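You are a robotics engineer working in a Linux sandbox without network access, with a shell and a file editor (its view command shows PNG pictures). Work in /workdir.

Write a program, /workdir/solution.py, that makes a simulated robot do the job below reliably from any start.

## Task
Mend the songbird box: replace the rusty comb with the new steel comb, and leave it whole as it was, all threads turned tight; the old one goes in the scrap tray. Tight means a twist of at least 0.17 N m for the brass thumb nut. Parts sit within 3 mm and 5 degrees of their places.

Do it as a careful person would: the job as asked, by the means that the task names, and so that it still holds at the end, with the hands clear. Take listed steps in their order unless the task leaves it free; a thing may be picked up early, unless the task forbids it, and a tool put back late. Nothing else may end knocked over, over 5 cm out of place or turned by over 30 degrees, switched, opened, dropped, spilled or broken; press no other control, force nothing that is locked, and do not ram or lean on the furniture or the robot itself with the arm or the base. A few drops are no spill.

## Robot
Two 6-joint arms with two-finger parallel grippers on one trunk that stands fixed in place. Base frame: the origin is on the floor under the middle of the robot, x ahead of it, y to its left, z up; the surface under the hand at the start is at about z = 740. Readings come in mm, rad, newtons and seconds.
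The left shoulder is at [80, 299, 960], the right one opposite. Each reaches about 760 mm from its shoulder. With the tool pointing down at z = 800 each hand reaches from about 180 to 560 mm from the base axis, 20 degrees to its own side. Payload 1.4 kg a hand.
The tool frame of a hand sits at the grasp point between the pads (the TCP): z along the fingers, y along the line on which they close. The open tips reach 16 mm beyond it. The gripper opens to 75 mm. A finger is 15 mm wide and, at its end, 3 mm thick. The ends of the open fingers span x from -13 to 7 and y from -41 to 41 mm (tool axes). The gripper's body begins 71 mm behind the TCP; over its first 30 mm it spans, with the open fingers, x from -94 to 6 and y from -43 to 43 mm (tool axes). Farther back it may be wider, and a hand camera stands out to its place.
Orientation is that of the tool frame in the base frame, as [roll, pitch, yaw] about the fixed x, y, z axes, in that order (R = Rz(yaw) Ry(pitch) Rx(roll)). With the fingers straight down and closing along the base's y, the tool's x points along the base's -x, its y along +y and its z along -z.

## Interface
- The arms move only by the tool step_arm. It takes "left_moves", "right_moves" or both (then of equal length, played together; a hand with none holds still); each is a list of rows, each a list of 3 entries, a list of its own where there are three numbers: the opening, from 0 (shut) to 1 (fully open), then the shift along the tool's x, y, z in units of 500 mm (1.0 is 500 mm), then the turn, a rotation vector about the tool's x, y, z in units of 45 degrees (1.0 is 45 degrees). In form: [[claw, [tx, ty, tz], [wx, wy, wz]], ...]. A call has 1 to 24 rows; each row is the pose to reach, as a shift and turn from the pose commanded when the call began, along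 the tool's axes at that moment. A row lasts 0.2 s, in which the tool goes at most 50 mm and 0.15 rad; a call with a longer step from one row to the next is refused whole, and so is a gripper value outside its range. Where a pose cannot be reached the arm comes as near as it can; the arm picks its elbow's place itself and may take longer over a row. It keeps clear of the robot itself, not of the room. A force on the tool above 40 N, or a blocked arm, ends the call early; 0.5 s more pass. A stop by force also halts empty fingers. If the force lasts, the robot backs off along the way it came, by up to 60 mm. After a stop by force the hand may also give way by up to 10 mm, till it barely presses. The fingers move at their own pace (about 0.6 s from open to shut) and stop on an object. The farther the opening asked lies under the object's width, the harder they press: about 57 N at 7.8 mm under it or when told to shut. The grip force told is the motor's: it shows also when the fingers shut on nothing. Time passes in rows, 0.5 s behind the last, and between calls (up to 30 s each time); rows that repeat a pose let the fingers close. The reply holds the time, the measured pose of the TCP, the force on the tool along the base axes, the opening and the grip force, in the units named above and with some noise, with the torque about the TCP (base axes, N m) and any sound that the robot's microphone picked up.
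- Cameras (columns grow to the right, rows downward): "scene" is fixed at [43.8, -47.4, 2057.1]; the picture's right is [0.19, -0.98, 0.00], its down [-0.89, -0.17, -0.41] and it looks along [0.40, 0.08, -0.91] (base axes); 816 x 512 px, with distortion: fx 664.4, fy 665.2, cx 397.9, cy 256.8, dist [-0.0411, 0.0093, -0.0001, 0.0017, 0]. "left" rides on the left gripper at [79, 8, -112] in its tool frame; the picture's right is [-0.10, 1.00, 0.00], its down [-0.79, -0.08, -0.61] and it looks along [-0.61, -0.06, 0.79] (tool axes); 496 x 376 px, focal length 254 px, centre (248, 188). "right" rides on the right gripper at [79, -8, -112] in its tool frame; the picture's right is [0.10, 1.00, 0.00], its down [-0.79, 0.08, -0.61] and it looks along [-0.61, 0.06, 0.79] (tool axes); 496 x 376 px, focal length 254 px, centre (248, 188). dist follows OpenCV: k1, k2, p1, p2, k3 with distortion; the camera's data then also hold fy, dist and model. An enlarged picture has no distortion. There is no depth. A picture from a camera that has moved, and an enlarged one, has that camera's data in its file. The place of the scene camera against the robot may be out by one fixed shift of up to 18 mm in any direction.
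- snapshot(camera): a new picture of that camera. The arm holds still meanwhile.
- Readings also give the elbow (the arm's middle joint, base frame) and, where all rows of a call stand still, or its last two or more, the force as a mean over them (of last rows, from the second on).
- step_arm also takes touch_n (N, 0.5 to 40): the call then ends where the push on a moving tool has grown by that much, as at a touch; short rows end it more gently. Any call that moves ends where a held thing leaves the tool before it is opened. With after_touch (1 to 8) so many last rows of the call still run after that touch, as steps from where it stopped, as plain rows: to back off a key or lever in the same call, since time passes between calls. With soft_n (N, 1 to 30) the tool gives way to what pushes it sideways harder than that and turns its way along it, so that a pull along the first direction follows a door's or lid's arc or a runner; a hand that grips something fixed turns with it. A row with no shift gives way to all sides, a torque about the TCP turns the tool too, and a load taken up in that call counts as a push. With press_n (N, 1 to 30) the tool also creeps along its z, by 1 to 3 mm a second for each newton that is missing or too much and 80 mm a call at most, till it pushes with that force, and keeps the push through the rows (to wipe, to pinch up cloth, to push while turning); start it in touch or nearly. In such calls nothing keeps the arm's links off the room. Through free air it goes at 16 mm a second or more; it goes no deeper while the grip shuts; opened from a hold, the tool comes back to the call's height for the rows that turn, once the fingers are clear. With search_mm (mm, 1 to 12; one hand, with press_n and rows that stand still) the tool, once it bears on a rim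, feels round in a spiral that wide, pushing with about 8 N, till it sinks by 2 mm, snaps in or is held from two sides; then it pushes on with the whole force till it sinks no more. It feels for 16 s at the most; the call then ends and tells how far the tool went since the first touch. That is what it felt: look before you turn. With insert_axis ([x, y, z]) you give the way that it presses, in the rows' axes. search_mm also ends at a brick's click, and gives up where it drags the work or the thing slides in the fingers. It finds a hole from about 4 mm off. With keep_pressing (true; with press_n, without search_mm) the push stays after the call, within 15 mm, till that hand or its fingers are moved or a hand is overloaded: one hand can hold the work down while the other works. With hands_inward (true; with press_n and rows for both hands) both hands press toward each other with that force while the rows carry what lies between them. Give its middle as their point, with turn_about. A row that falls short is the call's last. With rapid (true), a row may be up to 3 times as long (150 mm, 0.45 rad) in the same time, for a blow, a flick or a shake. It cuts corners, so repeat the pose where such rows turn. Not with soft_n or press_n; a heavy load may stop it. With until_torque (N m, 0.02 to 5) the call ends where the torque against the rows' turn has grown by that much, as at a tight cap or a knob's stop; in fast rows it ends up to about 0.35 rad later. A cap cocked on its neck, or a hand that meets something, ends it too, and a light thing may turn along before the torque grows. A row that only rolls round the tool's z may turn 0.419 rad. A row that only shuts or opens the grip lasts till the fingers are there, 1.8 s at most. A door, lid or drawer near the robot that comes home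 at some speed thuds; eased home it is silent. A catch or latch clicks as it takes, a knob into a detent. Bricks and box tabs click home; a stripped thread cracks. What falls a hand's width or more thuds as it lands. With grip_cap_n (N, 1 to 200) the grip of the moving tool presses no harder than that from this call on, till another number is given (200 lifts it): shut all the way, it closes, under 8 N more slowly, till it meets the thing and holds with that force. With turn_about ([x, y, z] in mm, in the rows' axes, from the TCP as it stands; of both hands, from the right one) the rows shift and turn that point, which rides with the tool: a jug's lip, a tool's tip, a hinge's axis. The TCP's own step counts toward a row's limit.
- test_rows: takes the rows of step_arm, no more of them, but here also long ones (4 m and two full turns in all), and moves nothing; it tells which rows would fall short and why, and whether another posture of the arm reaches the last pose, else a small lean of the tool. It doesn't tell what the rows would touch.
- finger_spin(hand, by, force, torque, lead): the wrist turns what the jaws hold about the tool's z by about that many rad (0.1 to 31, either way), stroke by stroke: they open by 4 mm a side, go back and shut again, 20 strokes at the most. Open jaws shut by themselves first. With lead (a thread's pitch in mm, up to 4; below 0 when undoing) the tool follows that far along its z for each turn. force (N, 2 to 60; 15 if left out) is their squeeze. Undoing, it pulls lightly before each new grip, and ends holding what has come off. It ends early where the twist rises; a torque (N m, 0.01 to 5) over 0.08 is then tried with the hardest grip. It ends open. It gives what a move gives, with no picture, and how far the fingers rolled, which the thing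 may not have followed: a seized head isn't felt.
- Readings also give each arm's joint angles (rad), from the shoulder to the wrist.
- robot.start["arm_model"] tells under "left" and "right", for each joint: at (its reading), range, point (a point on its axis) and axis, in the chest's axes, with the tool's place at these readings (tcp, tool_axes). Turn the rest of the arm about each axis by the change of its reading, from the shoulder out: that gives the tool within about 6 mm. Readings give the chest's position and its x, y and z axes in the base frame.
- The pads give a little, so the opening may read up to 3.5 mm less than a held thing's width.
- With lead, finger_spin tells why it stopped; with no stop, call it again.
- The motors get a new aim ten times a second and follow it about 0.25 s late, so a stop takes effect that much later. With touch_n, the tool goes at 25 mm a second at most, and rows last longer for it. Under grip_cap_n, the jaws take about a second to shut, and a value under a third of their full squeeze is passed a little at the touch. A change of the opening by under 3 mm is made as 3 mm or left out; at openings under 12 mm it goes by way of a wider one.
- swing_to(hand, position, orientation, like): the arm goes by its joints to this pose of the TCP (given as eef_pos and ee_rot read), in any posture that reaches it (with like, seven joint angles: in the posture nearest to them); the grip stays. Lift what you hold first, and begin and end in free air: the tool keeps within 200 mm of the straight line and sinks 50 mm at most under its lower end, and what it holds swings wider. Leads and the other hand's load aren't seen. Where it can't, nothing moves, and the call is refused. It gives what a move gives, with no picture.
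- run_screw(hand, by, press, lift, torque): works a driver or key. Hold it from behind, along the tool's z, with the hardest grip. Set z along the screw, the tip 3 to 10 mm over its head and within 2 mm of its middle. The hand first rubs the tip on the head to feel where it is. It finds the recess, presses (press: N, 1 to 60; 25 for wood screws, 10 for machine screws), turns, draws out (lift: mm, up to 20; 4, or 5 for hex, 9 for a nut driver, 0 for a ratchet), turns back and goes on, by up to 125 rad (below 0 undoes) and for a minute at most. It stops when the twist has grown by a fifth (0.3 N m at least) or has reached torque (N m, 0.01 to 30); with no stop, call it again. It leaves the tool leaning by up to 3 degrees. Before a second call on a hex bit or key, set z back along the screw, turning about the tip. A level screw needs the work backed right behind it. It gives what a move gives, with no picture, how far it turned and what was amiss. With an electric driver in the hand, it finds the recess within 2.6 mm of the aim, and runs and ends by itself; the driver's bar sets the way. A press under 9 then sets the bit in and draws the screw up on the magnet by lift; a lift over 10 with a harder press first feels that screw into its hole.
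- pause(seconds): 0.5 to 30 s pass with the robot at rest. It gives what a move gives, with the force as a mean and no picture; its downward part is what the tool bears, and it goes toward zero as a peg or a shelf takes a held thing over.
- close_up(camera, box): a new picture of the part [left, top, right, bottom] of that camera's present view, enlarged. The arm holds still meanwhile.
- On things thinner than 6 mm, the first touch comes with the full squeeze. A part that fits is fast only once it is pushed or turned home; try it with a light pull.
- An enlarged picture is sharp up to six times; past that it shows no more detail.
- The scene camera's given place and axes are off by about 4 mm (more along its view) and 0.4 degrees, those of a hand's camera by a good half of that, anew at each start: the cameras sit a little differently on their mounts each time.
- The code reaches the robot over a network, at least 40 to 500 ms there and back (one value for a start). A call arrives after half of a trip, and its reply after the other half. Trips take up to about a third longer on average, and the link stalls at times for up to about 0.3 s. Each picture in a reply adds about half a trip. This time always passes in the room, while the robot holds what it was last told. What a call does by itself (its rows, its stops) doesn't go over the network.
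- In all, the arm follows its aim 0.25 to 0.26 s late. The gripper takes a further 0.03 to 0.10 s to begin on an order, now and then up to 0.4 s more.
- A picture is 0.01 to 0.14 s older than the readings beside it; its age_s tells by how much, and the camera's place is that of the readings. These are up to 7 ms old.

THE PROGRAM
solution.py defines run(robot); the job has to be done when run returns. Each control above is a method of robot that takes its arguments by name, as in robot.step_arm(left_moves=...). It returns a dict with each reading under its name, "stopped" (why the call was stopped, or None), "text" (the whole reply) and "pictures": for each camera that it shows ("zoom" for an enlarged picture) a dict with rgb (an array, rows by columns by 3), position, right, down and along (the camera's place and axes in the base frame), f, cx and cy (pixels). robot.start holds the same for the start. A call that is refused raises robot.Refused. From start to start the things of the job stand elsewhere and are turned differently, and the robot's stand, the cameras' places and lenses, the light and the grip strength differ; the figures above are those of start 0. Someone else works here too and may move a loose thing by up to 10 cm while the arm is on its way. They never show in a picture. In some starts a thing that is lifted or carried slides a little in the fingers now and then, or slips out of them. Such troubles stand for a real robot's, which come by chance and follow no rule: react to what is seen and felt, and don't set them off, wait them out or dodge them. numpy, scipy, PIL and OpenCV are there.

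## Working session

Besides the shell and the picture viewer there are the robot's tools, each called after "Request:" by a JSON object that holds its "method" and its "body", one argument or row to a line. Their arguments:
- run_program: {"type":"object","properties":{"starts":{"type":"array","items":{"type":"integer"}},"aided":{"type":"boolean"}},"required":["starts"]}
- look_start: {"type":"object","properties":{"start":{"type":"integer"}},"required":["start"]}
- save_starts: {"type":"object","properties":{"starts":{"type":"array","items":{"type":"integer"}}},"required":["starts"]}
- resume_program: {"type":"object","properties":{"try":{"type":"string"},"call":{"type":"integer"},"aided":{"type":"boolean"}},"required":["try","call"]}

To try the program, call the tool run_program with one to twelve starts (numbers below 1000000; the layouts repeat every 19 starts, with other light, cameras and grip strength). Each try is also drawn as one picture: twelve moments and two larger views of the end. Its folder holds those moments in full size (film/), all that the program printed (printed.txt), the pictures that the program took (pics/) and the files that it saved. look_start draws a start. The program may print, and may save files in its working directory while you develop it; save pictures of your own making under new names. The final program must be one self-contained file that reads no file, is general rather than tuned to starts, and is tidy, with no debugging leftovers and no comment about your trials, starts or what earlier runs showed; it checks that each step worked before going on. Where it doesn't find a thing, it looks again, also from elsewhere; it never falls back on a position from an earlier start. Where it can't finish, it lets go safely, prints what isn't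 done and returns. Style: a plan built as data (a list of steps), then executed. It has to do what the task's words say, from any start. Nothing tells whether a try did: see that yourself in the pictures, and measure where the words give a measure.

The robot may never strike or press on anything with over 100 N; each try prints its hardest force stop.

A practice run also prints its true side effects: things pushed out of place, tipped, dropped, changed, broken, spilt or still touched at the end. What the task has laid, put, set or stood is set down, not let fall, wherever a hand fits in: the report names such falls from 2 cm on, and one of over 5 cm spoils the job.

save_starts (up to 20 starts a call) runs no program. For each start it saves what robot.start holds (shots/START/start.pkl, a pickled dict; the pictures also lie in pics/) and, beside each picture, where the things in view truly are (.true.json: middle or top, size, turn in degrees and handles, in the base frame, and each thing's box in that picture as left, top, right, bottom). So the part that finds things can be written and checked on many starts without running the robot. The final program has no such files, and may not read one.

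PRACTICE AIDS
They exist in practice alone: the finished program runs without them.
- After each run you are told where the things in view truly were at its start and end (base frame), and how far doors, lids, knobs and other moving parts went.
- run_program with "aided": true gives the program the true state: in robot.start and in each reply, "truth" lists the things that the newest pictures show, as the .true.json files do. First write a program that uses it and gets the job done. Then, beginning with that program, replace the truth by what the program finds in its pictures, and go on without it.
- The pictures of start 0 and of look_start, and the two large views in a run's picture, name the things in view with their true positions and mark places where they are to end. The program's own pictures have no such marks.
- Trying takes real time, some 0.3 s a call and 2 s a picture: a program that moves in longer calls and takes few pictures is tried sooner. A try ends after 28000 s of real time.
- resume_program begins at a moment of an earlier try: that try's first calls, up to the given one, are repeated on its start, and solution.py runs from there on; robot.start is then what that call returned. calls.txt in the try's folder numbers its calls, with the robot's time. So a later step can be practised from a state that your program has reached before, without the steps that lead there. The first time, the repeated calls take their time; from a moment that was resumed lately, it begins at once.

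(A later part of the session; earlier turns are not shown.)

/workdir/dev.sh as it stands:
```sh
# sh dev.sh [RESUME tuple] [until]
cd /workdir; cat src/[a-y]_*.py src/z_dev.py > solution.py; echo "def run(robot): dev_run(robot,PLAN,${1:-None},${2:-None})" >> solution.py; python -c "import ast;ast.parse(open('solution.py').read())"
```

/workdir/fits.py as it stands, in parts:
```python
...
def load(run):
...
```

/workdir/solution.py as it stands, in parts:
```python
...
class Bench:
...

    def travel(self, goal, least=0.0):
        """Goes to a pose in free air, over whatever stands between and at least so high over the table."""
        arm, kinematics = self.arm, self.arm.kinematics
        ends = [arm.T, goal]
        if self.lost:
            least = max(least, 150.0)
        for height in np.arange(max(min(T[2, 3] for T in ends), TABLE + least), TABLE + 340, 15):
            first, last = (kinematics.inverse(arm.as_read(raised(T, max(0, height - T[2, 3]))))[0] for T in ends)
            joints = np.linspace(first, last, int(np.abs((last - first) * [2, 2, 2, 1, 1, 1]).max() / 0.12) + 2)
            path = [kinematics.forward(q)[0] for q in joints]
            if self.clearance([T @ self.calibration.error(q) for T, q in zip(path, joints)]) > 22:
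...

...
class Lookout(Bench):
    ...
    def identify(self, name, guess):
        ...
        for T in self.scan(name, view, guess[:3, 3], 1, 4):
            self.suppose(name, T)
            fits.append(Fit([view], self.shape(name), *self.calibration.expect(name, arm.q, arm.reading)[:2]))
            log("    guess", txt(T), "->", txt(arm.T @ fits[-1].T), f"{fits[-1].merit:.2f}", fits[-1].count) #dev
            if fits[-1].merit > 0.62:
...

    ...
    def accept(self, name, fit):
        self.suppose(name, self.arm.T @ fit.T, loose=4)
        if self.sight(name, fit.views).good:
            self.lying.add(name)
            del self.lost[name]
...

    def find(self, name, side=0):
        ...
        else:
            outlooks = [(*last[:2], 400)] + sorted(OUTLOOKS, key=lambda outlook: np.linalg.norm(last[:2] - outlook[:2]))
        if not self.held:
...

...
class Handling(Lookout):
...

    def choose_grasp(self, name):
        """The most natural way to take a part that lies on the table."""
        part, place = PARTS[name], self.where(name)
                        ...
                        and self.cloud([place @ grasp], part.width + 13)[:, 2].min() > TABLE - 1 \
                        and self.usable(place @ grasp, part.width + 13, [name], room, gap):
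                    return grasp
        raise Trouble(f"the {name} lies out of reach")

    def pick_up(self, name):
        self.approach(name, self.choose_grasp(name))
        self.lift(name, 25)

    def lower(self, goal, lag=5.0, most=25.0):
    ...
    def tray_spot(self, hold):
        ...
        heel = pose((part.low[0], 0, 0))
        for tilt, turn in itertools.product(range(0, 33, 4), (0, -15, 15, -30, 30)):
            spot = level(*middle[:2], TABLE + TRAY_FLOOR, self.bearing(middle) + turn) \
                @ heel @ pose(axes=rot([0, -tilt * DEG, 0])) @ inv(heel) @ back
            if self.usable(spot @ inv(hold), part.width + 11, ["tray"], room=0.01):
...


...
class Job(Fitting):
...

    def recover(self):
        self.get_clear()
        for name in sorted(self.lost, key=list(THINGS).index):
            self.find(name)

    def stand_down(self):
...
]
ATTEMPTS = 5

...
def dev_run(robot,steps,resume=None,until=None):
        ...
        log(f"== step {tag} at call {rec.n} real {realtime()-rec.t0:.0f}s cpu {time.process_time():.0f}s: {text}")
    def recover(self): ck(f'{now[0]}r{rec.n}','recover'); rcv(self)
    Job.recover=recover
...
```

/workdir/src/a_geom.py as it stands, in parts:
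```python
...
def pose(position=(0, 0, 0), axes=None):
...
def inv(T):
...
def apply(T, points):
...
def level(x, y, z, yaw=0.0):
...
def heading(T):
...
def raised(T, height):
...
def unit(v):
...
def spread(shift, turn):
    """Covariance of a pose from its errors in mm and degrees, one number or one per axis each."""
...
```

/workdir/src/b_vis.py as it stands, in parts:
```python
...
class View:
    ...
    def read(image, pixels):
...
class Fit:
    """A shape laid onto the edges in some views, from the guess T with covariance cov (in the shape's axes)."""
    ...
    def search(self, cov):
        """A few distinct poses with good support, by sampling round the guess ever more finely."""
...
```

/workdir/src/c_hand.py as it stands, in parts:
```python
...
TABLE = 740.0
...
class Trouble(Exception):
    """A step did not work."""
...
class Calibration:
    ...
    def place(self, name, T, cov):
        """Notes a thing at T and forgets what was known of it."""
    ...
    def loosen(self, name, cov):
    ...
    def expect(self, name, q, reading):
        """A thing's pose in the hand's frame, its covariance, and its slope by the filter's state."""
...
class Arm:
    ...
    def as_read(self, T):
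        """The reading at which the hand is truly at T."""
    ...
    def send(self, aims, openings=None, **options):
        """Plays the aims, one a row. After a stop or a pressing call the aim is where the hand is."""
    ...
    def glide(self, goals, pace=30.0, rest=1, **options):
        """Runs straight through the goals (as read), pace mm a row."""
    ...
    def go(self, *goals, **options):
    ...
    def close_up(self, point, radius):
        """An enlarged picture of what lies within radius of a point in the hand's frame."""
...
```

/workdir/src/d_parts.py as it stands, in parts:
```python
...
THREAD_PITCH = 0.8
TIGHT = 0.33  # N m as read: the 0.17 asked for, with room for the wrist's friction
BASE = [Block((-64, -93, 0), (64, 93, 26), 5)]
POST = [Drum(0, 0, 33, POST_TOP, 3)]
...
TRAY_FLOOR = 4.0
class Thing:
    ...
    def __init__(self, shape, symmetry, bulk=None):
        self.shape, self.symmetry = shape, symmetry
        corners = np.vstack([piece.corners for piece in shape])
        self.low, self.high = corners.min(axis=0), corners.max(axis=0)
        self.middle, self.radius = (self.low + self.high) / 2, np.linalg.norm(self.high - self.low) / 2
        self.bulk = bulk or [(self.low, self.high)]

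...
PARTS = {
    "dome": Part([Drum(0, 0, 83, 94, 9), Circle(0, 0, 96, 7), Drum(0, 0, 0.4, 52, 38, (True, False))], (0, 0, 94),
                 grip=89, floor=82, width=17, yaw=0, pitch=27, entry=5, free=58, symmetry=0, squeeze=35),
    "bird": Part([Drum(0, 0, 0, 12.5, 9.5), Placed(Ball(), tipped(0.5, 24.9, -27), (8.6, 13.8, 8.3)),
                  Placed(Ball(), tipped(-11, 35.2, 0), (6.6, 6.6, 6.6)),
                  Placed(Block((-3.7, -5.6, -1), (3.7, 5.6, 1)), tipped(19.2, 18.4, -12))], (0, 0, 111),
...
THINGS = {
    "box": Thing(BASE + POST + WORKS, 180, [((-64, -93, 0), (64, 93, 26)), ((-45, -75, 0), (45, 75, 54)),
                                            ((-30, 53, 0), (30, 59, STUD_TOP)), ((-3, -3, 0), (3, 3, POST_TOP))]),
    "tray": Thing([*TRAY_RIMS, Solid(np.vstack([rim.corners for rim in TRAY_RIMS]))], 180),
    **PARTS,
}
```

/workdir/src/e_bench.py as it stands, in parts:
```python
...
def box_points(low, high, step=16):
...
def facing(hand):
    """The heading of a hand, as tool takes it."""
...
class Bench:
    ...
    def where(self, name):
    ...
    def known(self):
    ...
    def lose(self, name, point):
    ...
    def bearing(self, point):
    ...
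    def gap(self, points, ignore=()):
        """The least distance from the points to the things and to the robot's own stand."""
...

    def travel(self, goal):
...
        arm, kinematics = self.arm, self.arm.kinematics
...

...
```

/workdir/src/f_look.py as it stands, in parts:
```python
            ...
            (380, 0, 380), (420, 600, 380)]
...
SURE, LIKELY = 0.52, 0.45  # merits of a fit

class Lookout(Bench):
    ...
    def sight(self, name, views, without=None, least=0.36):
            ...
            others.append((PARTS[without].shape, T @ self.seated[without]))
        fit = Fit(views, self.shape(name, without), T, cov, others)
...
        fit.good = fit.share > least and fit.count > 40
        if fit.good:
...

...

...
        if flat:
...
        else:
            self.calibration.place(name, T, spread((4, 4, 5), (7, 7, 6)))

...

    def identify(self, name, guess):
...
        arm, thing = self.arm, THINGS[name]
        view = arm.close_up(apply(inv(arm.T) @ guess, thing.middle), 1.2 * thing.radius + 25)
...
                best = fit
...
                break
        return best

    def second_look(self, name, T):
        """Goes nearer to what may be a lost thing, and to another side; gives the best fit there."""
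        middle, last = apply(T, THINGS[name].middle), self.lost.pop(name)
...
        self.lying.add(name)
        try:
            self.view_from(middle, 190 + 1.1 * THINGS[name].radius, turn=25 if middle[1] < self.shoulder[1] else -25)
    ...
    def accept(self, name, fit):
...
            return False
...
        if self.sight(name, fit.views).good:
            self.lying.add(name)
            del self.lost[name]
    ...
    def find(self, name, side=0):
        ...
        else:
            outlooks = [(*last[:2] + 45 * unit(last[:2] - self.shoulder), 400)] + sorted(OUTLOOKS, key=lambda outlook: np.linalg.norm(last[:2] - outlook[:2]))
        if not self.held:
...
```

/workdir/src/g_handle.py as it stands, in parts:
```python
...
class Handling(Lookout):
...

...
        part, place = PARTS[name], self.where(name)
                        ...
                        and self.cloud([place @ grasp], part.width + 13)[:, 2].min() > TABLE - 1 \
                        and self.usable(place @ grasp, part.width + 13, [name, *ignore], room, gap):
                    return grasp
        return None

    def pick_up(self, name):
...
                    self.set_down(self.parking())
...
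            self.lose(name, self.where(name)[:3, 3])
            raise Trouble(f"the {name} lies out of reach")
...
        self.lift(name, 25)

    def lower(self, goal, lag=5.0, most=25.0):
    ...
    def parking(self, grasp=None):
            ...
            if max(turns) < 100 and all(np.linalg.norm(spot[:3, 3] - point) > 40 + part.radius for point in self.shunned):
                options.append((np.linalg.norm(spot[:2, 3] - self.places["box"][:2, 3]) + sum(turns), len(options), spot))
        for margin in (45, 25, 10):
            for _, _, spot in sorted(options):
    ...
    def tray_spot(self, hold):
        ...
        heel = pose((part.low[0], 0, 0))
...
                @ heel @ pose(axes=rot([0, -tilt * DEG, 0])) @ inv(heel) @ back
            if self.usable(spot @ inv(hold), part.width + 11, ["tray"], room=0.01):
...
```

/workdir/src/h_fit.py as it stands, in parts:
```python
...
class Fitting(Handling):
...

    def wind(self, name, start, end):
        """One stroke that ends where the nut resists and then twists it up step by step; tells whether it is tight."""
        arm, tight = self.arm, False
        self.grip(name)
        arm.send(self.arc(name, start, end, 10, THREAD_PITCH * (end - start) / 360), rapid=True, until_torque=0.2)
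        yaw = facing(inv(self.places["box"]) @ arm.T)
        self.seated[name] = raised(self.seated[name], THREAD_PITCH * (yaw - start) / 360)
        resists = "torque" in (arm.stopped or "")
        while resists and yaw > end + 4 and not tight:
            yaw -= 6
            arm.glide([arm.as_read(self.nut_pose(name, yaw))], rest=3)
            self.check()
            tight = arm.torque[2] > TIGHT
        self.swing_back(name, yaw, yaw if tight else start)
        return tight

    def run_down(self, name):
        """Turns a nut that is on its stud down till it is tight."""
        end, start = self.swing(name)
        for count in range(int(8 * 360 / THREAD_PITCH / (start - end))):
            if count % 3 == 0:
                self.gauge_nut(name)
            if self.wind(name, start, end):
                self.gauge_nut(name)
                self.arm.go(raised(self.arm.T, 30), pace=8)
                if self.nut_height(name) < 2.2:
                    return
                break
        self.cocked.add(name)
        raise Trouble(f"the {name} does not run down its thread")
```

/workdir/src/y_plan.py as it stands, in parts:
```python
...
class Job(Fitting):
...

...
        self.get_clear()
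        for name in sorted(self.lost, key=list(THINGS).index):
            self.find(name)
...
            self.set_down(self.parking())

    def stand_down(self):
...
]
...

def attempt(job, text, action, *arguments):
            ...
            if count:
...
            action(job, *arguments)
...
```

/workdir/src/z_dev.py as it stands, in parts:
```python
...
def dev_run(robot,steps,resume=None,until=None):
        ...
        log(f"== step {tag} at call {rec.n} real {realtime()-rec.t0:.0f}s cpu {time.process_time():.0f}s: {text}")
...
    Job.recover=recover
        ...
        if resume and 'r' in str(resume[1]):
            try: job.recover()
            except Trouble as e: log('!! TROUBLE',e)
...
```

View /workdir/v/b.png

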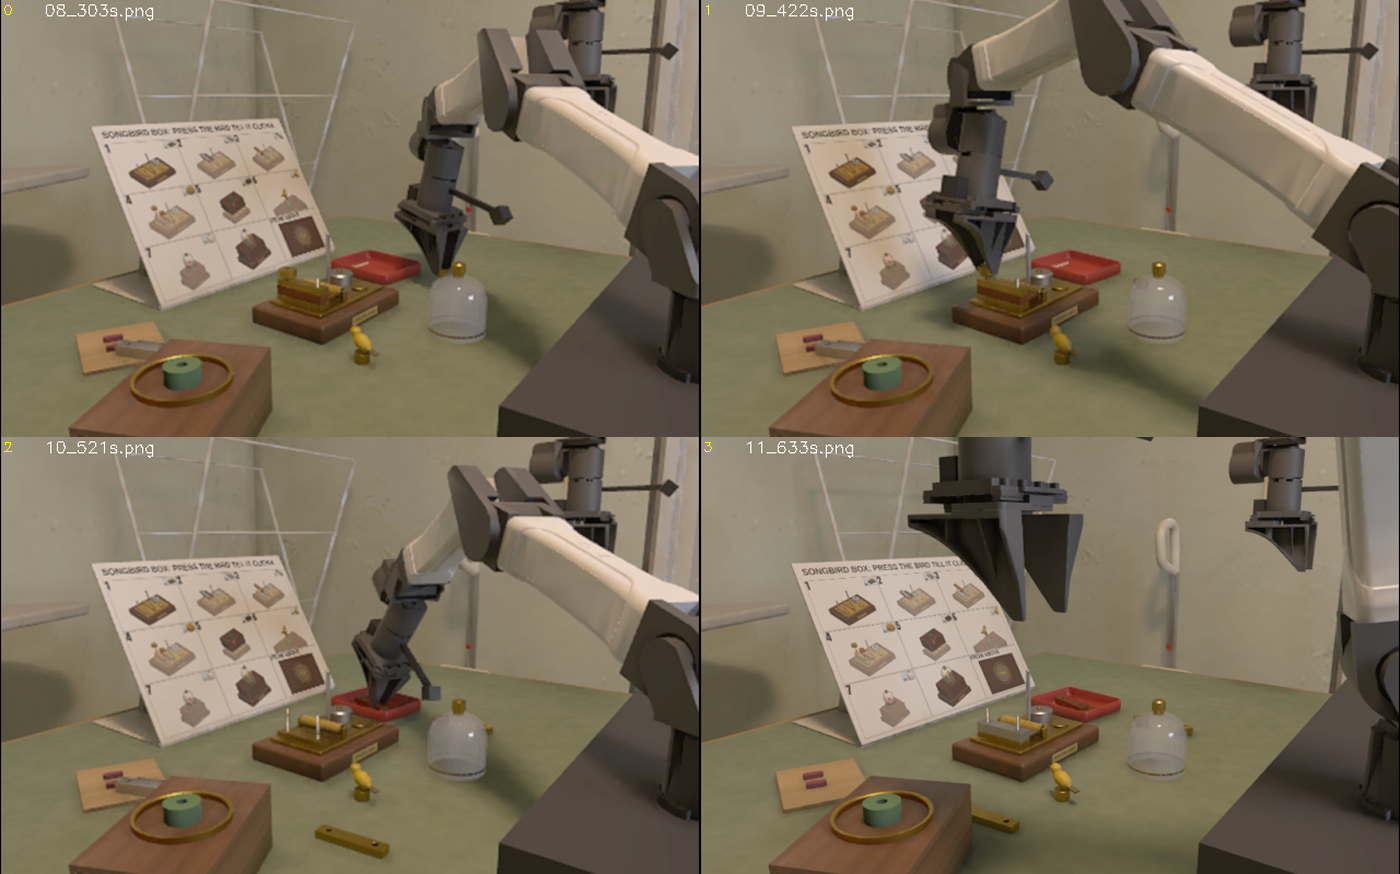

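View /workdir/v/a.png

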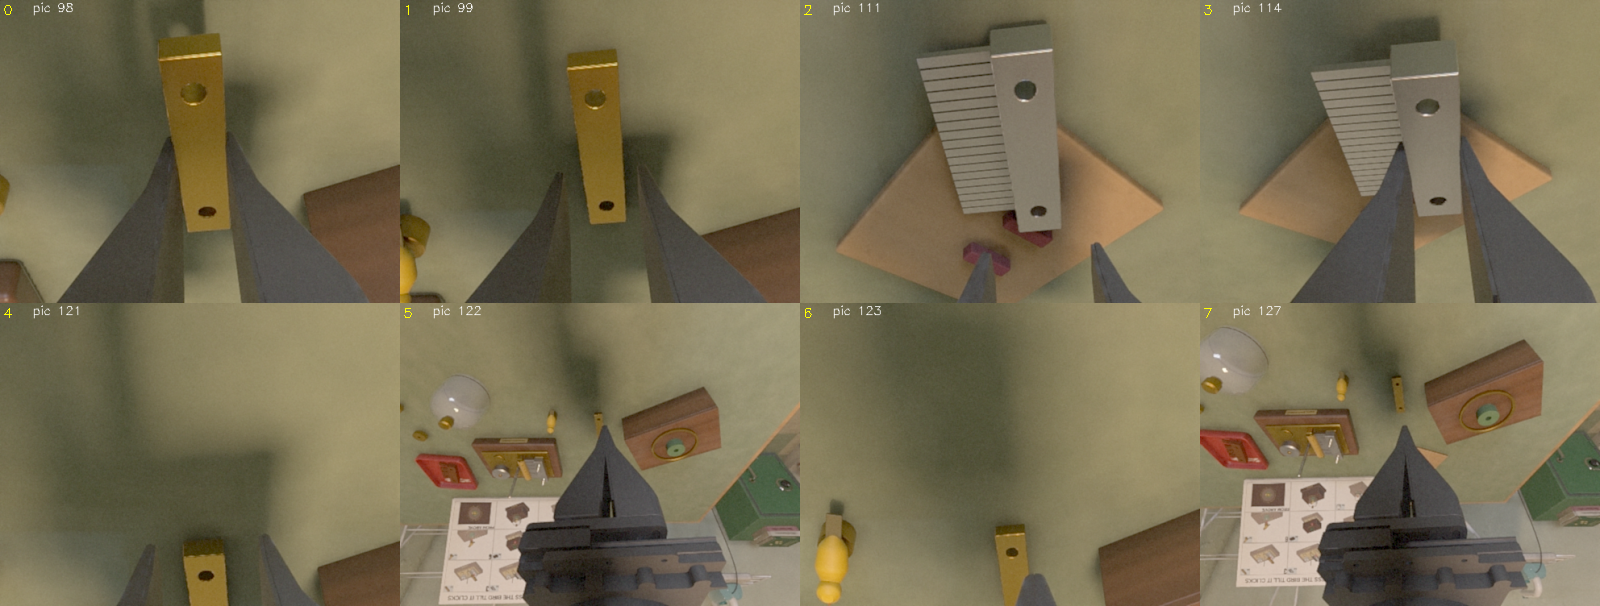

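```bash
cd /workdir
python - <<'E'
def sub(p,*pairs):
    s=open(p).read()
    for a,b in pairs:
        assert s.count(a)==1,(p,a,s.count(a))
        s=s.replace(a,b)
    open(p,'w').write(s)
s=open('src/f_look.py').read()
a=s.index('    def identify(self, name, guess):'); b=s.index('    def second_look(self')
s=s[:a]+'''    def suppose(self, name, T, flat):
        """Notes a thing as about at T, flat on the table or else in any way."""
        if flat:
            self.calibration.place(name, level(*T[:2, 3], TABLE, heading(T)), spread((12, 12, 0.3), (0.05, 0.05, 6)))
        else:
            self.calibration.place(name, T, spread((4, 4, 5), (7, 7, 6)))

    def plausible(self, name, T):
        """Whether a thing at T would be neither sunk into the table nor where another part is."""
        thing = THINGS[name]
        taken = [apply(self.where(other), PARTS[other].middle) for other in self.known() & set(PARTS) if name in PARTS]
        return apply(T, thing.middle)[2] > TABLE + thing.middle[2] - 8 \\
            and all(np.linalg.norm(apply(T, thing.middle) - point) > 14 for point in taken)

    def identify(self, name, guess):
        """The best fit of a thing about the guess, in a close-up. It lies flat unless it clearly doesn't."""
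        arm, thing = self.arm, THINGS[name]
        view = arm.close_up(apply(inv(arm.T) @ guess, thing.middle), 1.2 * thing.radius + 25)
        ways = [False] if name == "steel comb" else [True, False] if name in PARTS else [True]
        best = Fit([], [], inv(arm.T) @ guess, spread(1, 1), search=False)
        for T, flat in itertools.product(self.scan(name, view, guess[:3, 3], 1, 4), ways):
            self.suppose(name, T, flat)
            fit = Fit([view], self.shape(name), *self.calibration.expect(name, arm.q, arm.reading)[:2])
            fit.flat, fit.merit = flat, fit.merit - 0.07 * (flat != ways[0])
            log("    guess", flat, txt(T), "->", txt(arm.T @ fit.T), f"{fit.merit:.2f}", fit.count) #dev
            if fit.merit > best.merit and self.plausible(name, arm.T @ fit.T):
                best = fit
            if best.merit > 0.62:
                break
        return best

'''+s[b:]
open('src/f_look.py','w').write(s)
sub('src/f_look.py',
('''        self.suppose(name, T)
        self.lying.add(name)
        try:''','''        self.suppose(name, T, flat=False)
        self.lying.add(name)
        try:'''),
('''        self.suppose(name, self.arm.T @ fit.T, loose=4)
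        if self.sight(name, fit.views).good:
''','''        if fit.merit < LIKELY:
            return False
        self.suppose(name, self.arm.T @ fit.T, fit.flat)
        if self.sight(name, fit.views).good:
'''),
('''            outlooks = [(*last[:2], 400)] + sorted(''','''            outlooks = [(*last[:2] + 45 * unit(last[:2] - self.shoulder), 400)] + sorted('''),
('''        fit = Fit(views, self.shape(name, without), T, cov, others)
        fit.good''','''        fit = Fit(views, self.shape(name, without), T, cov, others)
        if fit.share < 0.56:
            shifted = Fit(views, fit.shape, T, cov + SHIFTED, others)
            if shifted.share > max(0.5, fit.share + 0.1) and shifted.count > 0.6 * fit.count:
                self.calibration.loosen(name, SHIFTED)
                fit = shifted
        fit.good'''),
('''SURE, LIKELY =''','''SHIFTED = spread((9, 9, 0), (0, 0, 6))
SURE, LIKELY ='''))
sub('src/e_bench.py',
('''        if self.lost:
            least = max(least, 150.0)
''','''        if self.lost:
            least = max(least, 150.0)
        if np.linalg.norm(ends[0][:2, 3] - goal[:2, 3]) > 80:
            hang = PARTS[self.held].grip if self.held else 0.0
            least = max(least, hang + 30 + max([PARTS[name].high[2] for name in self.lying & set(PARTS)], default=0))
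'''),
('''    def travel(self, goal, least=0.0):
        """Goes to a pose in free air, over whatever stands between and at least so high over the table."""
''','''    def travel(self, goal):
        """Goes to a pose in free air, over whatever stands between; a long way leads over any loose part."""
'''),
('''        ends = [arm.T, goal]
        if self.lost:
            least = max(least, 150.0)
''','''        ends, least = [arm.T, goal], 150.0 if self.lost else 0.0
'''))
sub('src/g_handle.py',
('''    def choose_grasp(self, name):
        """The most natural way to take a part that lies on the table."""''','''    def choose_grasp(self, name, ignore=()):
        """The most natural way to take a part that lies on the table, or None."""'''),
('''[name], room, gap):
                    return grasp
        raise Trouble(f"the {name} lies out of reach")

    def pick_up(self, name):
        self.approach(name, self.choose_grasp(name))
        self.lift(name, 25)
''','''[name, *ignore], room, gap):
                    return grasp
        return None

    def pick_up(self, name):
        """Takes a part from the table; another one that is in the hand's way is first put elsewhere."""
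        grasp = self.choose_grasp(name)
        if grasp is None:
            for other in sorted(self.lying & set(PARTS) - {name, "rusty comb"}):
                if self.choose_grasp(name, [other]) is not None and self.choose_grasp(other) is not None:
                    self.shunned.append(self.where(other)[:3, 3])
                    self.pick_up(other)
                    self.set_down(self.parking())
                    return self.pick_up(name)
            self.lose(name, self.where(name)[:3, 3])
            raise Trouble(f"the {name} lies out of reach")
        self.approach(name, grasp)
        self.lift(name, 25)
'''),
('''        for tilt, turn in itertools.product(range(0, 33, 4), (0, -15, 15, -30, 30)):
            spot = level(*middle[:2], TABLE + TRAY_FLOOR, self.bearing(middle) + turn) \\
''','''        for tilt, short, turn in itertools.product(range(0, 33, 4), (0, 10), (0, -15, 15, -30, 30)):
            spot = level(*middle[:2], TABLE + TRAY_FLOOR, self.bearing(middle) + turn) @ pose((-short, 0, 0)) \\
'''))
sub('src/y_plan.py',
('''    def recover(self):
        self.get_clear()
        for name in sorted(self.lost, key=list(THINGS).index):
            self.find(name)
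''','''    def recover(self, afresh):
        """Gets clear and finds what is lost; to begin afresh, it also puts down what it holds."""
        self.get_clear()
        for name in sorted(self.lost, key=list(THINGS).index):
            self.find(name)
        if afresh and self.held:
            self.set_down(self.parking())
'''),
('job.recover()','job.recover(afresh=count > 1)'),
('ATTEMPTS = 5','ATTEMPTS = 6'))
sub('src/z_dev.py',
("def recover(self): ck(f'{now[0]}r{rec.n}','recover'); rcv(self)","def recover(self,afresh=False): ck(f'{now[0]}r{rec.n}','recover'); rcv(self,afresh)"))
E
cat > t8.py <<'E'
"offline: is a parked part still graspable after a random move?"
from dv import *
import sys, copy
class R: pass
def truth_of(n):
    t=json.load(open(glob.glob(f'shots/{n}/pics/*scene*.true.json')[0])); t=t if isinstance(t,list) else t['things']
    return {x['name']:x for x in t if 'centre' in x}
rng=np.random.default_rng(1); import collections; tally=collections.Counter()
for n in eval(sys.argv[1]):
    r=R(); r.start=pickle.load(open(f'shots/{n}/start.pkl','rb')); job=Job(r); t=truth_of(n); c=job.calibration
    c.place('box',level(*t['songbird box']['centre'][:2],740),spread(1,1)); c.place('tray',level(*t['scrap tray']['centre'][:2],740,t['scrap tray']['yaw']+90),spread(1,1))
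    s=t['steel comb']; c.place('steel comb',level(*s['centre'][:2],s['centre'][2]-6.5,s['yaw']+90)@pose((0,11.7,0)),spread(1,1)); job.lying={'box','tray','steel comb'}
    for name in ("dome", "bird", "cover", "near nut", "far nut", "bar"):
        p=PARTS[name]; job.held,job.hold=name,inv(p.grasp(p.yaw,p.pitch)); job.seated.pop(name); sp=job.parking(); c.place(name,sp,spread(1,1)); job.lying.add(name); job.held=None
    job.seated.pop('rusty comb')
    for name in ('steel comb','bar','far nut','near nut','cover','bird','dome'):
        p=PARTS[name]; T0=job.places[name]; k=0
        while k<3:
            a=rng.uniform(0,7); d=rng.uniform(40,100); T=pose((d*np.cos(a),d*np.sin(a),0))@T0@level(0,0,0,rng.uniform(-20,20))
            P=apply(T,box_points(p.low,p.high,8))
            if job.gap(P,[name])<10 or P[:,0].min()<190 or P[:,0].max()>700: continue
            k+=1; job.places[name]=T; t0=time.time(); g=job.choose_grasp(name); res='ok'
            if g is None:
                res='room' if any(job.choose_grasp(name,[o]) is not None and job.choose_grasp(o) is not None for o in job.lying&set(PARTS)-{name}) else 'FAIL'
                print(n,name,txt(T),res,f'{time.time()-t0:.0f}s',flush=True)
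            tally[name,res]+=1
        job.places[name]=T0; job.lying.discard(name); job.seated[name]=p.seat
print(sorted(tally.items()))
E
time timeout 560 python t8.py "range(0,19,2)"
```

```text
14 bar (235,-17,740,-43|0) FAIL 0s
[(('bar', 'FAIL'), 1), (('bar', 'ok'), 29), (('bird', 'ok'), 30), (('cover', 'ok'), 30), (('dome', 'ok'), 30), (('far nut', 'ok'), 30), (('near nut', 'ok'), 30), (('steel comb', 'ok'), 30)]
real	0m21.029s
user	0m21.088s
sys	0m0.060s
```

```bash
cd /workdir && cat > sub.py <<'E'
def sub(p,*pairs):
    s=open(p).read()
    for a,b in pairs:
        assert s.count(a)==1,(p,a,s.count(a))
        s=s.replace(a,b)
    open(p,'w').write(s)
def between(p,a,b,new):
    s=open(p).read(); i=s.index(a); j=s.index(b,i) if b else len(s); open(p,'w').write(s[:i]+new+s[j:])
E
python - <<'E'
from sub import *
between('src/h_fit.py','    def wind(self, name, start, end):',None,'''    def wind(self, name, start, end):
        """One stroke down the thread, which ends early where the nut resists; gives the heading that it got to."""
        arm = self.arm
        self.grip(name)
        arm.send(self.arc(name, start, end, 10, THREAD_PITCH * (end - start) / 360), rapid=True, until_torque=0.2)
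        yaw = facing(inv(self.places["box"]) @ arm.T)
        self.seated[name] = raised(self.seated[name], THREAD_PITCH * (yaw - start) / 360)
        return yaw

    def tighten(self, name, yaw, end, drag):
        """Twists a nut up step by step; gives the heading that it got to and the twist beyond the wrist's drag."""
        twist = 0.0
        while yaw > end + 4 and twist < TIGHT:
            yaw -= 6
            self.arm.glide([self.arm.as_read(self.nut_pose(name, yaw))], rest=3)
            self.check()
            twist = max(twist, self.arm.torque[2] - drag)
        return yaw, twist

    def run_down(self, name):
        """Turns a nut that is on its stud down till it is tight, or as tight as the pads can make it."""
        arm, (end, start), drags, stalls = self.arm, self.swing(name), [0.05], 0
        for count in range(int(8 * 360 / THREAD_PITCH / (start - end))):
            if count % 3 == 0 or stalls:
                self.gauge_nut(name)
            yaw, twist = self.wind(name, start, end), 0.0
            if "torque" not in (arm.stopped or ""):
                drags.append(arm.torque[2])
            else:
                stalls += 1
                if self.nut_height(name) < DOWN:
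                    yaw, twist = self.tighten(name, yaw, end, max(0.05, np.median(drags)))
            done = twist >= (TIGHT if stalls < 3 else TIGHT_ENOUGH)
            self.swing_back(name, yaw, yaw if done else start)
            if done:
                self.gauge_nut(name)
                if self.nut_height(name) < DOWN:
                    arm.go(raised(arm.T, 30), pace=8)
                    return
            if done or stalls > 4:
                break
        self.cocked.add(name)
        raise Trouble(f"the {name} does not run down its thread")
''')
sub('src/d_parts.py',('''TIGHT = 0.33  # N m as read: the 0.17 asked for, with room for the wrist's friction
''','''TIGHT, TIGHT_ENOUGH = 0.29, 0.21  # N m: the 0.17 asked for, with room for the error of the reading
DOWN = 2.0  # a nut that stands less high over its seat may be bearing on the bar
'''))
sub('src/g_handle.py',('''                options.append((np.linalg.norm(spot[:2, 3] - self.places["box"][:2, 3]) + sum(turns), len(options), spot))
''','''                far = np.linalg.norm(spot[:2, 3] - self.places["box"][:2, 3]) + max(0, 340 - x)
                options.append((far + sum(turns), len(options), spot))
'''))
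E
python t6.py "range(0,19,3)" | cut -c1-150; sh dev.sh "('021_start102',12)" 14
```

```text
0 (530,190 dome(345,150,-28) bird(395,270,-5) cove(370,420,21) near(470,30,-3) far (395,-30,-45) bar(295,30,-49) tray(598,-6,744,-31|0) comb yaw -0 pi
3 (530,140 dome(345,90,-36) bird(395,210,-15) cove(445,360,9) near(420,-60,-15) far (345,-60,-22) bar(320,270,53) tray(608,-60,744,-19|0) comb yaw -0 
6 (530,140 dome(345,90,-36) bird(395,210,-15) cove(395,360,10) near(445,-60,-13) far (370,-60,-19) bar(270,240,-76) tray(626,-24,744,-16|0) comb yaw 1
9 (480,240 dome(395,420,20) bird(345,120,-32) cove(370,-60,-49) near(345,240,-12) far (295,300,-60) bar(370,540,38) tray(569,68,744,-11|0) comb yaw 18
12 (480,240 dome(395,420,20) bird(345,120,-32) cove(345,-60,-52) near(345,240,-12) far (295,300,-60) bar(370,540,38) tray(563,31,744,-29|0) comb yaw 1
15 (530,190 dome(345,150,-28) bird(395,270,-5) cove(370,420,21) near(470,-30,-39) far (420,30,23) bar(370,-30,-47) tray(624,26,744,-12|0) comb yaw 180
18 (530,190 dome(345,150,-28) bird(395,270,-5) cove(420,420,18) near(470,-30,-39) far (420,30,23) bar(370,-30,-47) tray(618,-12,744,-15|0) comb yaw 18
```

Request:
{"method": "resume_program", "body": {
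  "try": "021_start102",
  "call": 315
}}

```text
start 102: the program ran to its end; ended at 654 s after 46 calls; force stops 0; side effects: none; picture: runs/022_start102/film.png
truly, at the start (base frame, mm): songbird box middle [530.0, 140.0, 800.0], turned -90.0 degrees; steel comb middle [611.0, 379.0, 752.0], turned -68.0 degrees; walnut cover middle [530.0, 140.0, 808.0], turned -90.0 degrees; clear dome middle [530.0, 140.0, 882.0], turned -90.0 degrees; yellow bird middle [530.0, 144.0, 871.0], turned -90.0 degrees; scrap tray top [586.0, -66.0, 744.0], turned -97.0 degrees; scrap tray middle [586.0, -66.0, 751.0], turned -97.0 degrees
truly, at the end (base frame, mm): songbird box middle [530.0, 140.0, 800.0], turned -90.0 degrees; steel comb middle [531.0, 184.0, 787.0], turned -90.0 degrees; clamp bar middle [437.0, 333.0, 744.0], turned -85.0 degrees; walnut cover middle [425.0, 474.0, 782.0], turned -63.0 degrees; clear dome middle [354.0, 89.0, 788.0], turned -127.0 degrees; brass thumb nut middle [454.0, -61.0, 747.0], turned -84.0 degrees; brass thumb nut middle [378.0, -62.0, 747.0], turned 98.0 degrees; yellow bird middle [400.0, 237.0, 760.0], turned -10.0 degrees; rusty comb middle [587.0, -70.0, 750.0], turned -111.0 degrees; scrap tray top [586.0, -66.0, 744.0], turned -97.0 degrees; spares board middle [664.0, 389.0, 746.0], turned -114.0 degrees
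put the bar on: the bar is not where it was
put the bar on: the bar lies out of reach
put the bar on: the bar lies out of reach
put the bar on: the bar lies out of reach
put the bar on: the bar lies out of reach
put the bar on: the bar lies out of reach
NOT DONE put the bar on
```

```bash
cd /workdir; grep -v '^#' runs/022_start102/dbg.txt | cut -c1-150 | head -24
```

```text
== step 12 at call 315 real 0s cpu 1s: put the bar on
  sight bar fit0 pic[0] share=0.15 n=230 d=[ 1.74 -1.44  1.24 -0.05 -0.15 -0.06]
!! TROUBLE put the bar on the bar is not where it was
== step 12r317 at call 317 real 5s cpu 1s: recover
    guess True (423,337,740,7|0) -> (424,337,739,6|0) 0.64 146
    guess True (432,335,740,7|0) -> (429,335,741,6|0) 0.58 154
    guess False (432,335,740,7|0) -> (435,335,738,5|3) 0.59 148
    guess True (443,352,740,-7|0) -> (429,335,741,5|0) 0.56 154
    guess False (443,352,740,-7|0) -> (440,351,735,4|9) 0.30 146
    guess True (436,324,740,28|0) -> (429,335,741,6|0) 0.54 154
    guess False (436,324,740,28|0) -> (434,333,736,6|11) 0.56 150
    guess True (464,359,740,-28|0) -> (466,361,740,-23|0) 0.13 127
    guess False (464,359,740,-28|0) -> (462,355,737,-34|4) 0.07 121
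  sight bar fit1 pic[3] share=0.81 n=147 d=[  2.51  -1.97  -1.98 -10.18  -1.37   0.04]
!! TROUBLE put the bar on the bar lies out of reach
== step 12r325 at call 325 real 19s cpu 3s: recover
    guess True (429,336,740,7|0) -> (426,336,739,5|0) 0.70 152
    guess True (431,337,740,7|0) -> (428,336,741,6|0) 0.58 156
    guess False (431,337,740,7|0) -> (432,334,736,6|11) 0.59 152
    guess True (431,327,740,21|0) -> (428,336,741,6|0) 0.56 156
    guess False (431,327,740,21|0) -> (433,336,738,5|3) 0.55 152
    guess True (431,323,740,-14|0) -> (428,336,741,6|0) 0.56 156
    guess False (431,323,740,-14|0) -> (428,337,740,6|3) 0.49 156
    guess True (438,351,740,-21|0) -> (435,356,740,-28|0) 0.18 154
```

```bash
cd /workdir && python - <<'E'
from sub import *
between('src/f_look.py','        best = Fit([], [], inv(arm.T) @ guess','    def second_look','''        best, guesses = Fit([], [], inv(arm.T) @ guess, spread(1, 1), search=False), self.scan(name, view, guess[:3, 3], 1, 4)
        for flat in ways:
            for T in guesses:
                self.suppose(name, T, flat)
                fit = Fit([view], self.shape(name), *self.calibration.expect(name, arm.q, arm.reading)[:2])
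                fit.flat, fit.merit = flat, fit.merit - 0.07 * (flat != ways[0])
                log("    guess", flat, txt(T), "->", txt(arm.T @ fit.T), f"{fit.merit:.2f}", fit.count) #dev
                if fit.merit > best.merit and self.plausible(name, arm.T @ fit.T):
                    best = fit
                if best.merit > 0.6:
                    break
            if best.merit > LIKELY:
                break
        return best

''')
sub('src/f_look.py',('''            self.lying.add(name)
            del self.lost[name]
''','''            lowest = apply(self.places[name], THINGS[name].corners)[:, 2].min()
            self.places[name] = raised(self.places[name], max(0.0, TABLE - lowest))
            self.lying.add(name)
            del self.lost[name]
'''))
sub('src/d_parts.py',('''        corners = np.vstack([piece.corners for piece in shape])
        self.low, self.high = corners.min(axis=0), corners.max(axis=0)
''','''        self.corners = np.vstack([piece.corners for piece in shape])
        self.low, self.high = self.corners.min(axis=0), self.corners.max(axis=0)
'''))
E
sh dev.sh "('021_start102',12)" 14
```

```text
(no output)
```

Request:
{"method": "resume_program", "body": {
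  "try": "021_start102",
  "call": 315
}}

```text
start 102: the program ran to its end; ended at 835 s after 124 calls; force stops 0; side effects: none; picture: runs/023_start102/film.png
truly, at the start (base frame, mm): songbird box middle [530.0, 140.0, 800.0], turned -90.0 degrees; steel comb middle [611.0, 379.0, 752.0], turned -68.0 degrees; walnut cover middle [530.0, 140.0, 808.0], turned -90.0 degrees; clear dome middle [530.0, 140.0, 882.0], turned -90.0 degrees; yellow bird middle [530.0, 144.0, 871.0], turned -90.0 degrees; scrap tray top [586.0, -66.0, 744.0], turned -97.0 degrees; scrap tray middle [586.0, -66.0, 751.0], turned -97.0 degrees
truly, at the end (base frame, mm): songbird box middle [530.0, 140.0, 800.0], turned -90.0 degrees; steel comb middle [531.0, 184.0, 787.0], turned -90.0 degrees; clamp bar middle [531.0, 195.0, 798.0], turned -90.0 degrees; walnut cover middle [425.0, 474.0, 782.0], turned -63.0 degrees; clear dome middle [354.0, 89.0, 788.0], turned -127.0 degrees; brass thumb nut middle [454.0, -61.0, 747.0], turned -84.0 degrees; brass thumb nut middle [557.0, 196.0, 810.0], turned -155.0 degrees; yellow bird middle [400.0, 237.0, 760.0], turned -10.0 degrees; rusty comb middle [587.0, -70.0, 750.0], turned -111.0 degrees; scrap tray top [586.0, -66.0, 744.0], turned -97.0 degrees; spares board middle [664.0, 389.0, 746.0], turned -114.0 degrees; scrap tray middle [586.0, -66.0, 751.0], turned -97.0 degrees; songbird leaflet middle [828.0, 71.0, 873.0], turned -90.0 degrees
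put the bar on: the bar is not where it was
done
```

```bash
cd /workdir && cat > summ.py <<'E'
"summ.py RUNNO : troubles and near misses of a batch"
import sys,glob,re
for d in sorted(glob.glob(f'runs/{sys.argv[1]}_start*')):
    L=open(d+'/dbg.txt').read().split('\n'); step=''; out=[]; tz=[]; hs=0
    for i,l in enumerate(L):
        if l.startswith('== step'): step=l.split()[2]; last=l
        if 'TROUBLE' in l or 'Traceback' in l or 'out of reach' in l or re.search('heard: (?!pop|snap)',l) or ('stopped' in l and 'torque grew' not in l):
            out.append(f'  [{step}] '+re.sub(r' F=.*? w=',' w=',l)[:190])
        m=re.match(r'  (sight|inspect) (.*) fit(\d+).*share=([\d.]+) n=(\d+) d=\[(.*)\]',l)
        if m:
            v=[float(x) for x in m[6].split()]
            if float(m[4])<0.48 or (m[1]=='inspect' and (max(map(abs,v[:3]))>2.5 or max(map(abs,v[3:]))>2.5)): out.append(f'  [{step}] {l.strip()[:130]}')
        if 'heard: snap' in l: tz.append('snap@'+re.search(r'F=\[.*, (.*?)\]',l)[1])
        if 'heard: pop' in l: tz.append('pop@'+re.search(r'F=\[.*, (.*?)\]',l)[1])
        if 'torque grew' in l:
            t=[re.search(r'Tz=(\S+)',x)[1] for x in L[i+1:i+12] if x.startswith('#')]; w=[float(re.search(r' w=(\S+)',x)[1]) for x in L[i+1:i+12] if x.startswith('#')]
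            k=next((j for j,x in enumerate(w) if x>28),len(w)); tz.append('T'+'/'.join(t[:k]))
    print(d[5:],last[8:45],*tz); print(*out[:int(sys.argv[2]) if len(sys.argv)>2 else 14],sep='\n') if out else None
E
python summ.py 021 5; sh dev.sh
```

```text
021_start102 12r339 at call 339 real 920s cpu 42s: pop@-1.4
  [4] inspect dome fit10 pic[26] share=0.78 n=127 d=[-2.77 -0.57  1.11 -0.21  0.37 -0.  ]
  [8] sight box fit41 pic[76, 77] share=0.46 n=1334 d=[ 0.65 -1.78  0.08  0.03  0.   -0.1 ]
  [8] sight box fit44 pic[82, 83] share=0.45 n=1748 d=[ 0.55 -0.53 -0.1  -0.16 -0.42 -0.13]
  [8] inspect far nut fit48 pic[89] share=0.74 n=225 d=[ 0.05  0.08  0.67  3.23 -0.29 -0.01]
  [8] sight far nut fit49 pic[90] share=0.45 n=253 d=[ 0.25  0.7   2.44 -0.03 -0.04  0.  ]
021_start103 19 at call 620 real 2038s cpu 62s: en pop@-1.7 T0.21/0.26/0.35 T0.27/0.39 snap@14.6
021_start104 19 at call 608 real 1770s cpu 63s: en pop@-1.5 T0.22/0.27/0.35 T0.23/0.31/0.26/0.11/0.24/0.37 snap@14.2
  [9] inspect bar fit52 pic[92] share=0.80 n=135 d=[-4.07  0.51  4.46  0.16  2.55 -0.25]
  [9] inspect bar fit53 pic[93] share=0.86 n=129 d=[ 2.69 -0.4  -2.45  0.03 -2.05  0.29]
  [13] sight box fit95 pic[140, 141] share=0.47 n=1364 d=[-0.27 -0.23 -0.11  0.02  0.06 -0.06]
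  [14] sight box fit106 pic[156, 157] share=0.47 n=1408 d=[-0.43  1.05 -1.03  0.02  0.17  0.07]
  [14] sight box fit108 pic[158, 159] share=0.47 n=1294 d=[-0.06  0.04 -0.4   0.02  0.12 -0.02]
021_start105 19 at call 621 real 1928s cpu 63s: en pop@-3.2 T0.28/0.3/0.32/0.38 T0.25/0.25/0.15/0.21/0.32/0.42 snap@11.2
  [12] inspect bar fit83 pic[125, 126] share=0.84 n=177 d=[ 2.41 -0.26 -2.52 -0.5  -1.49  0.33]
```

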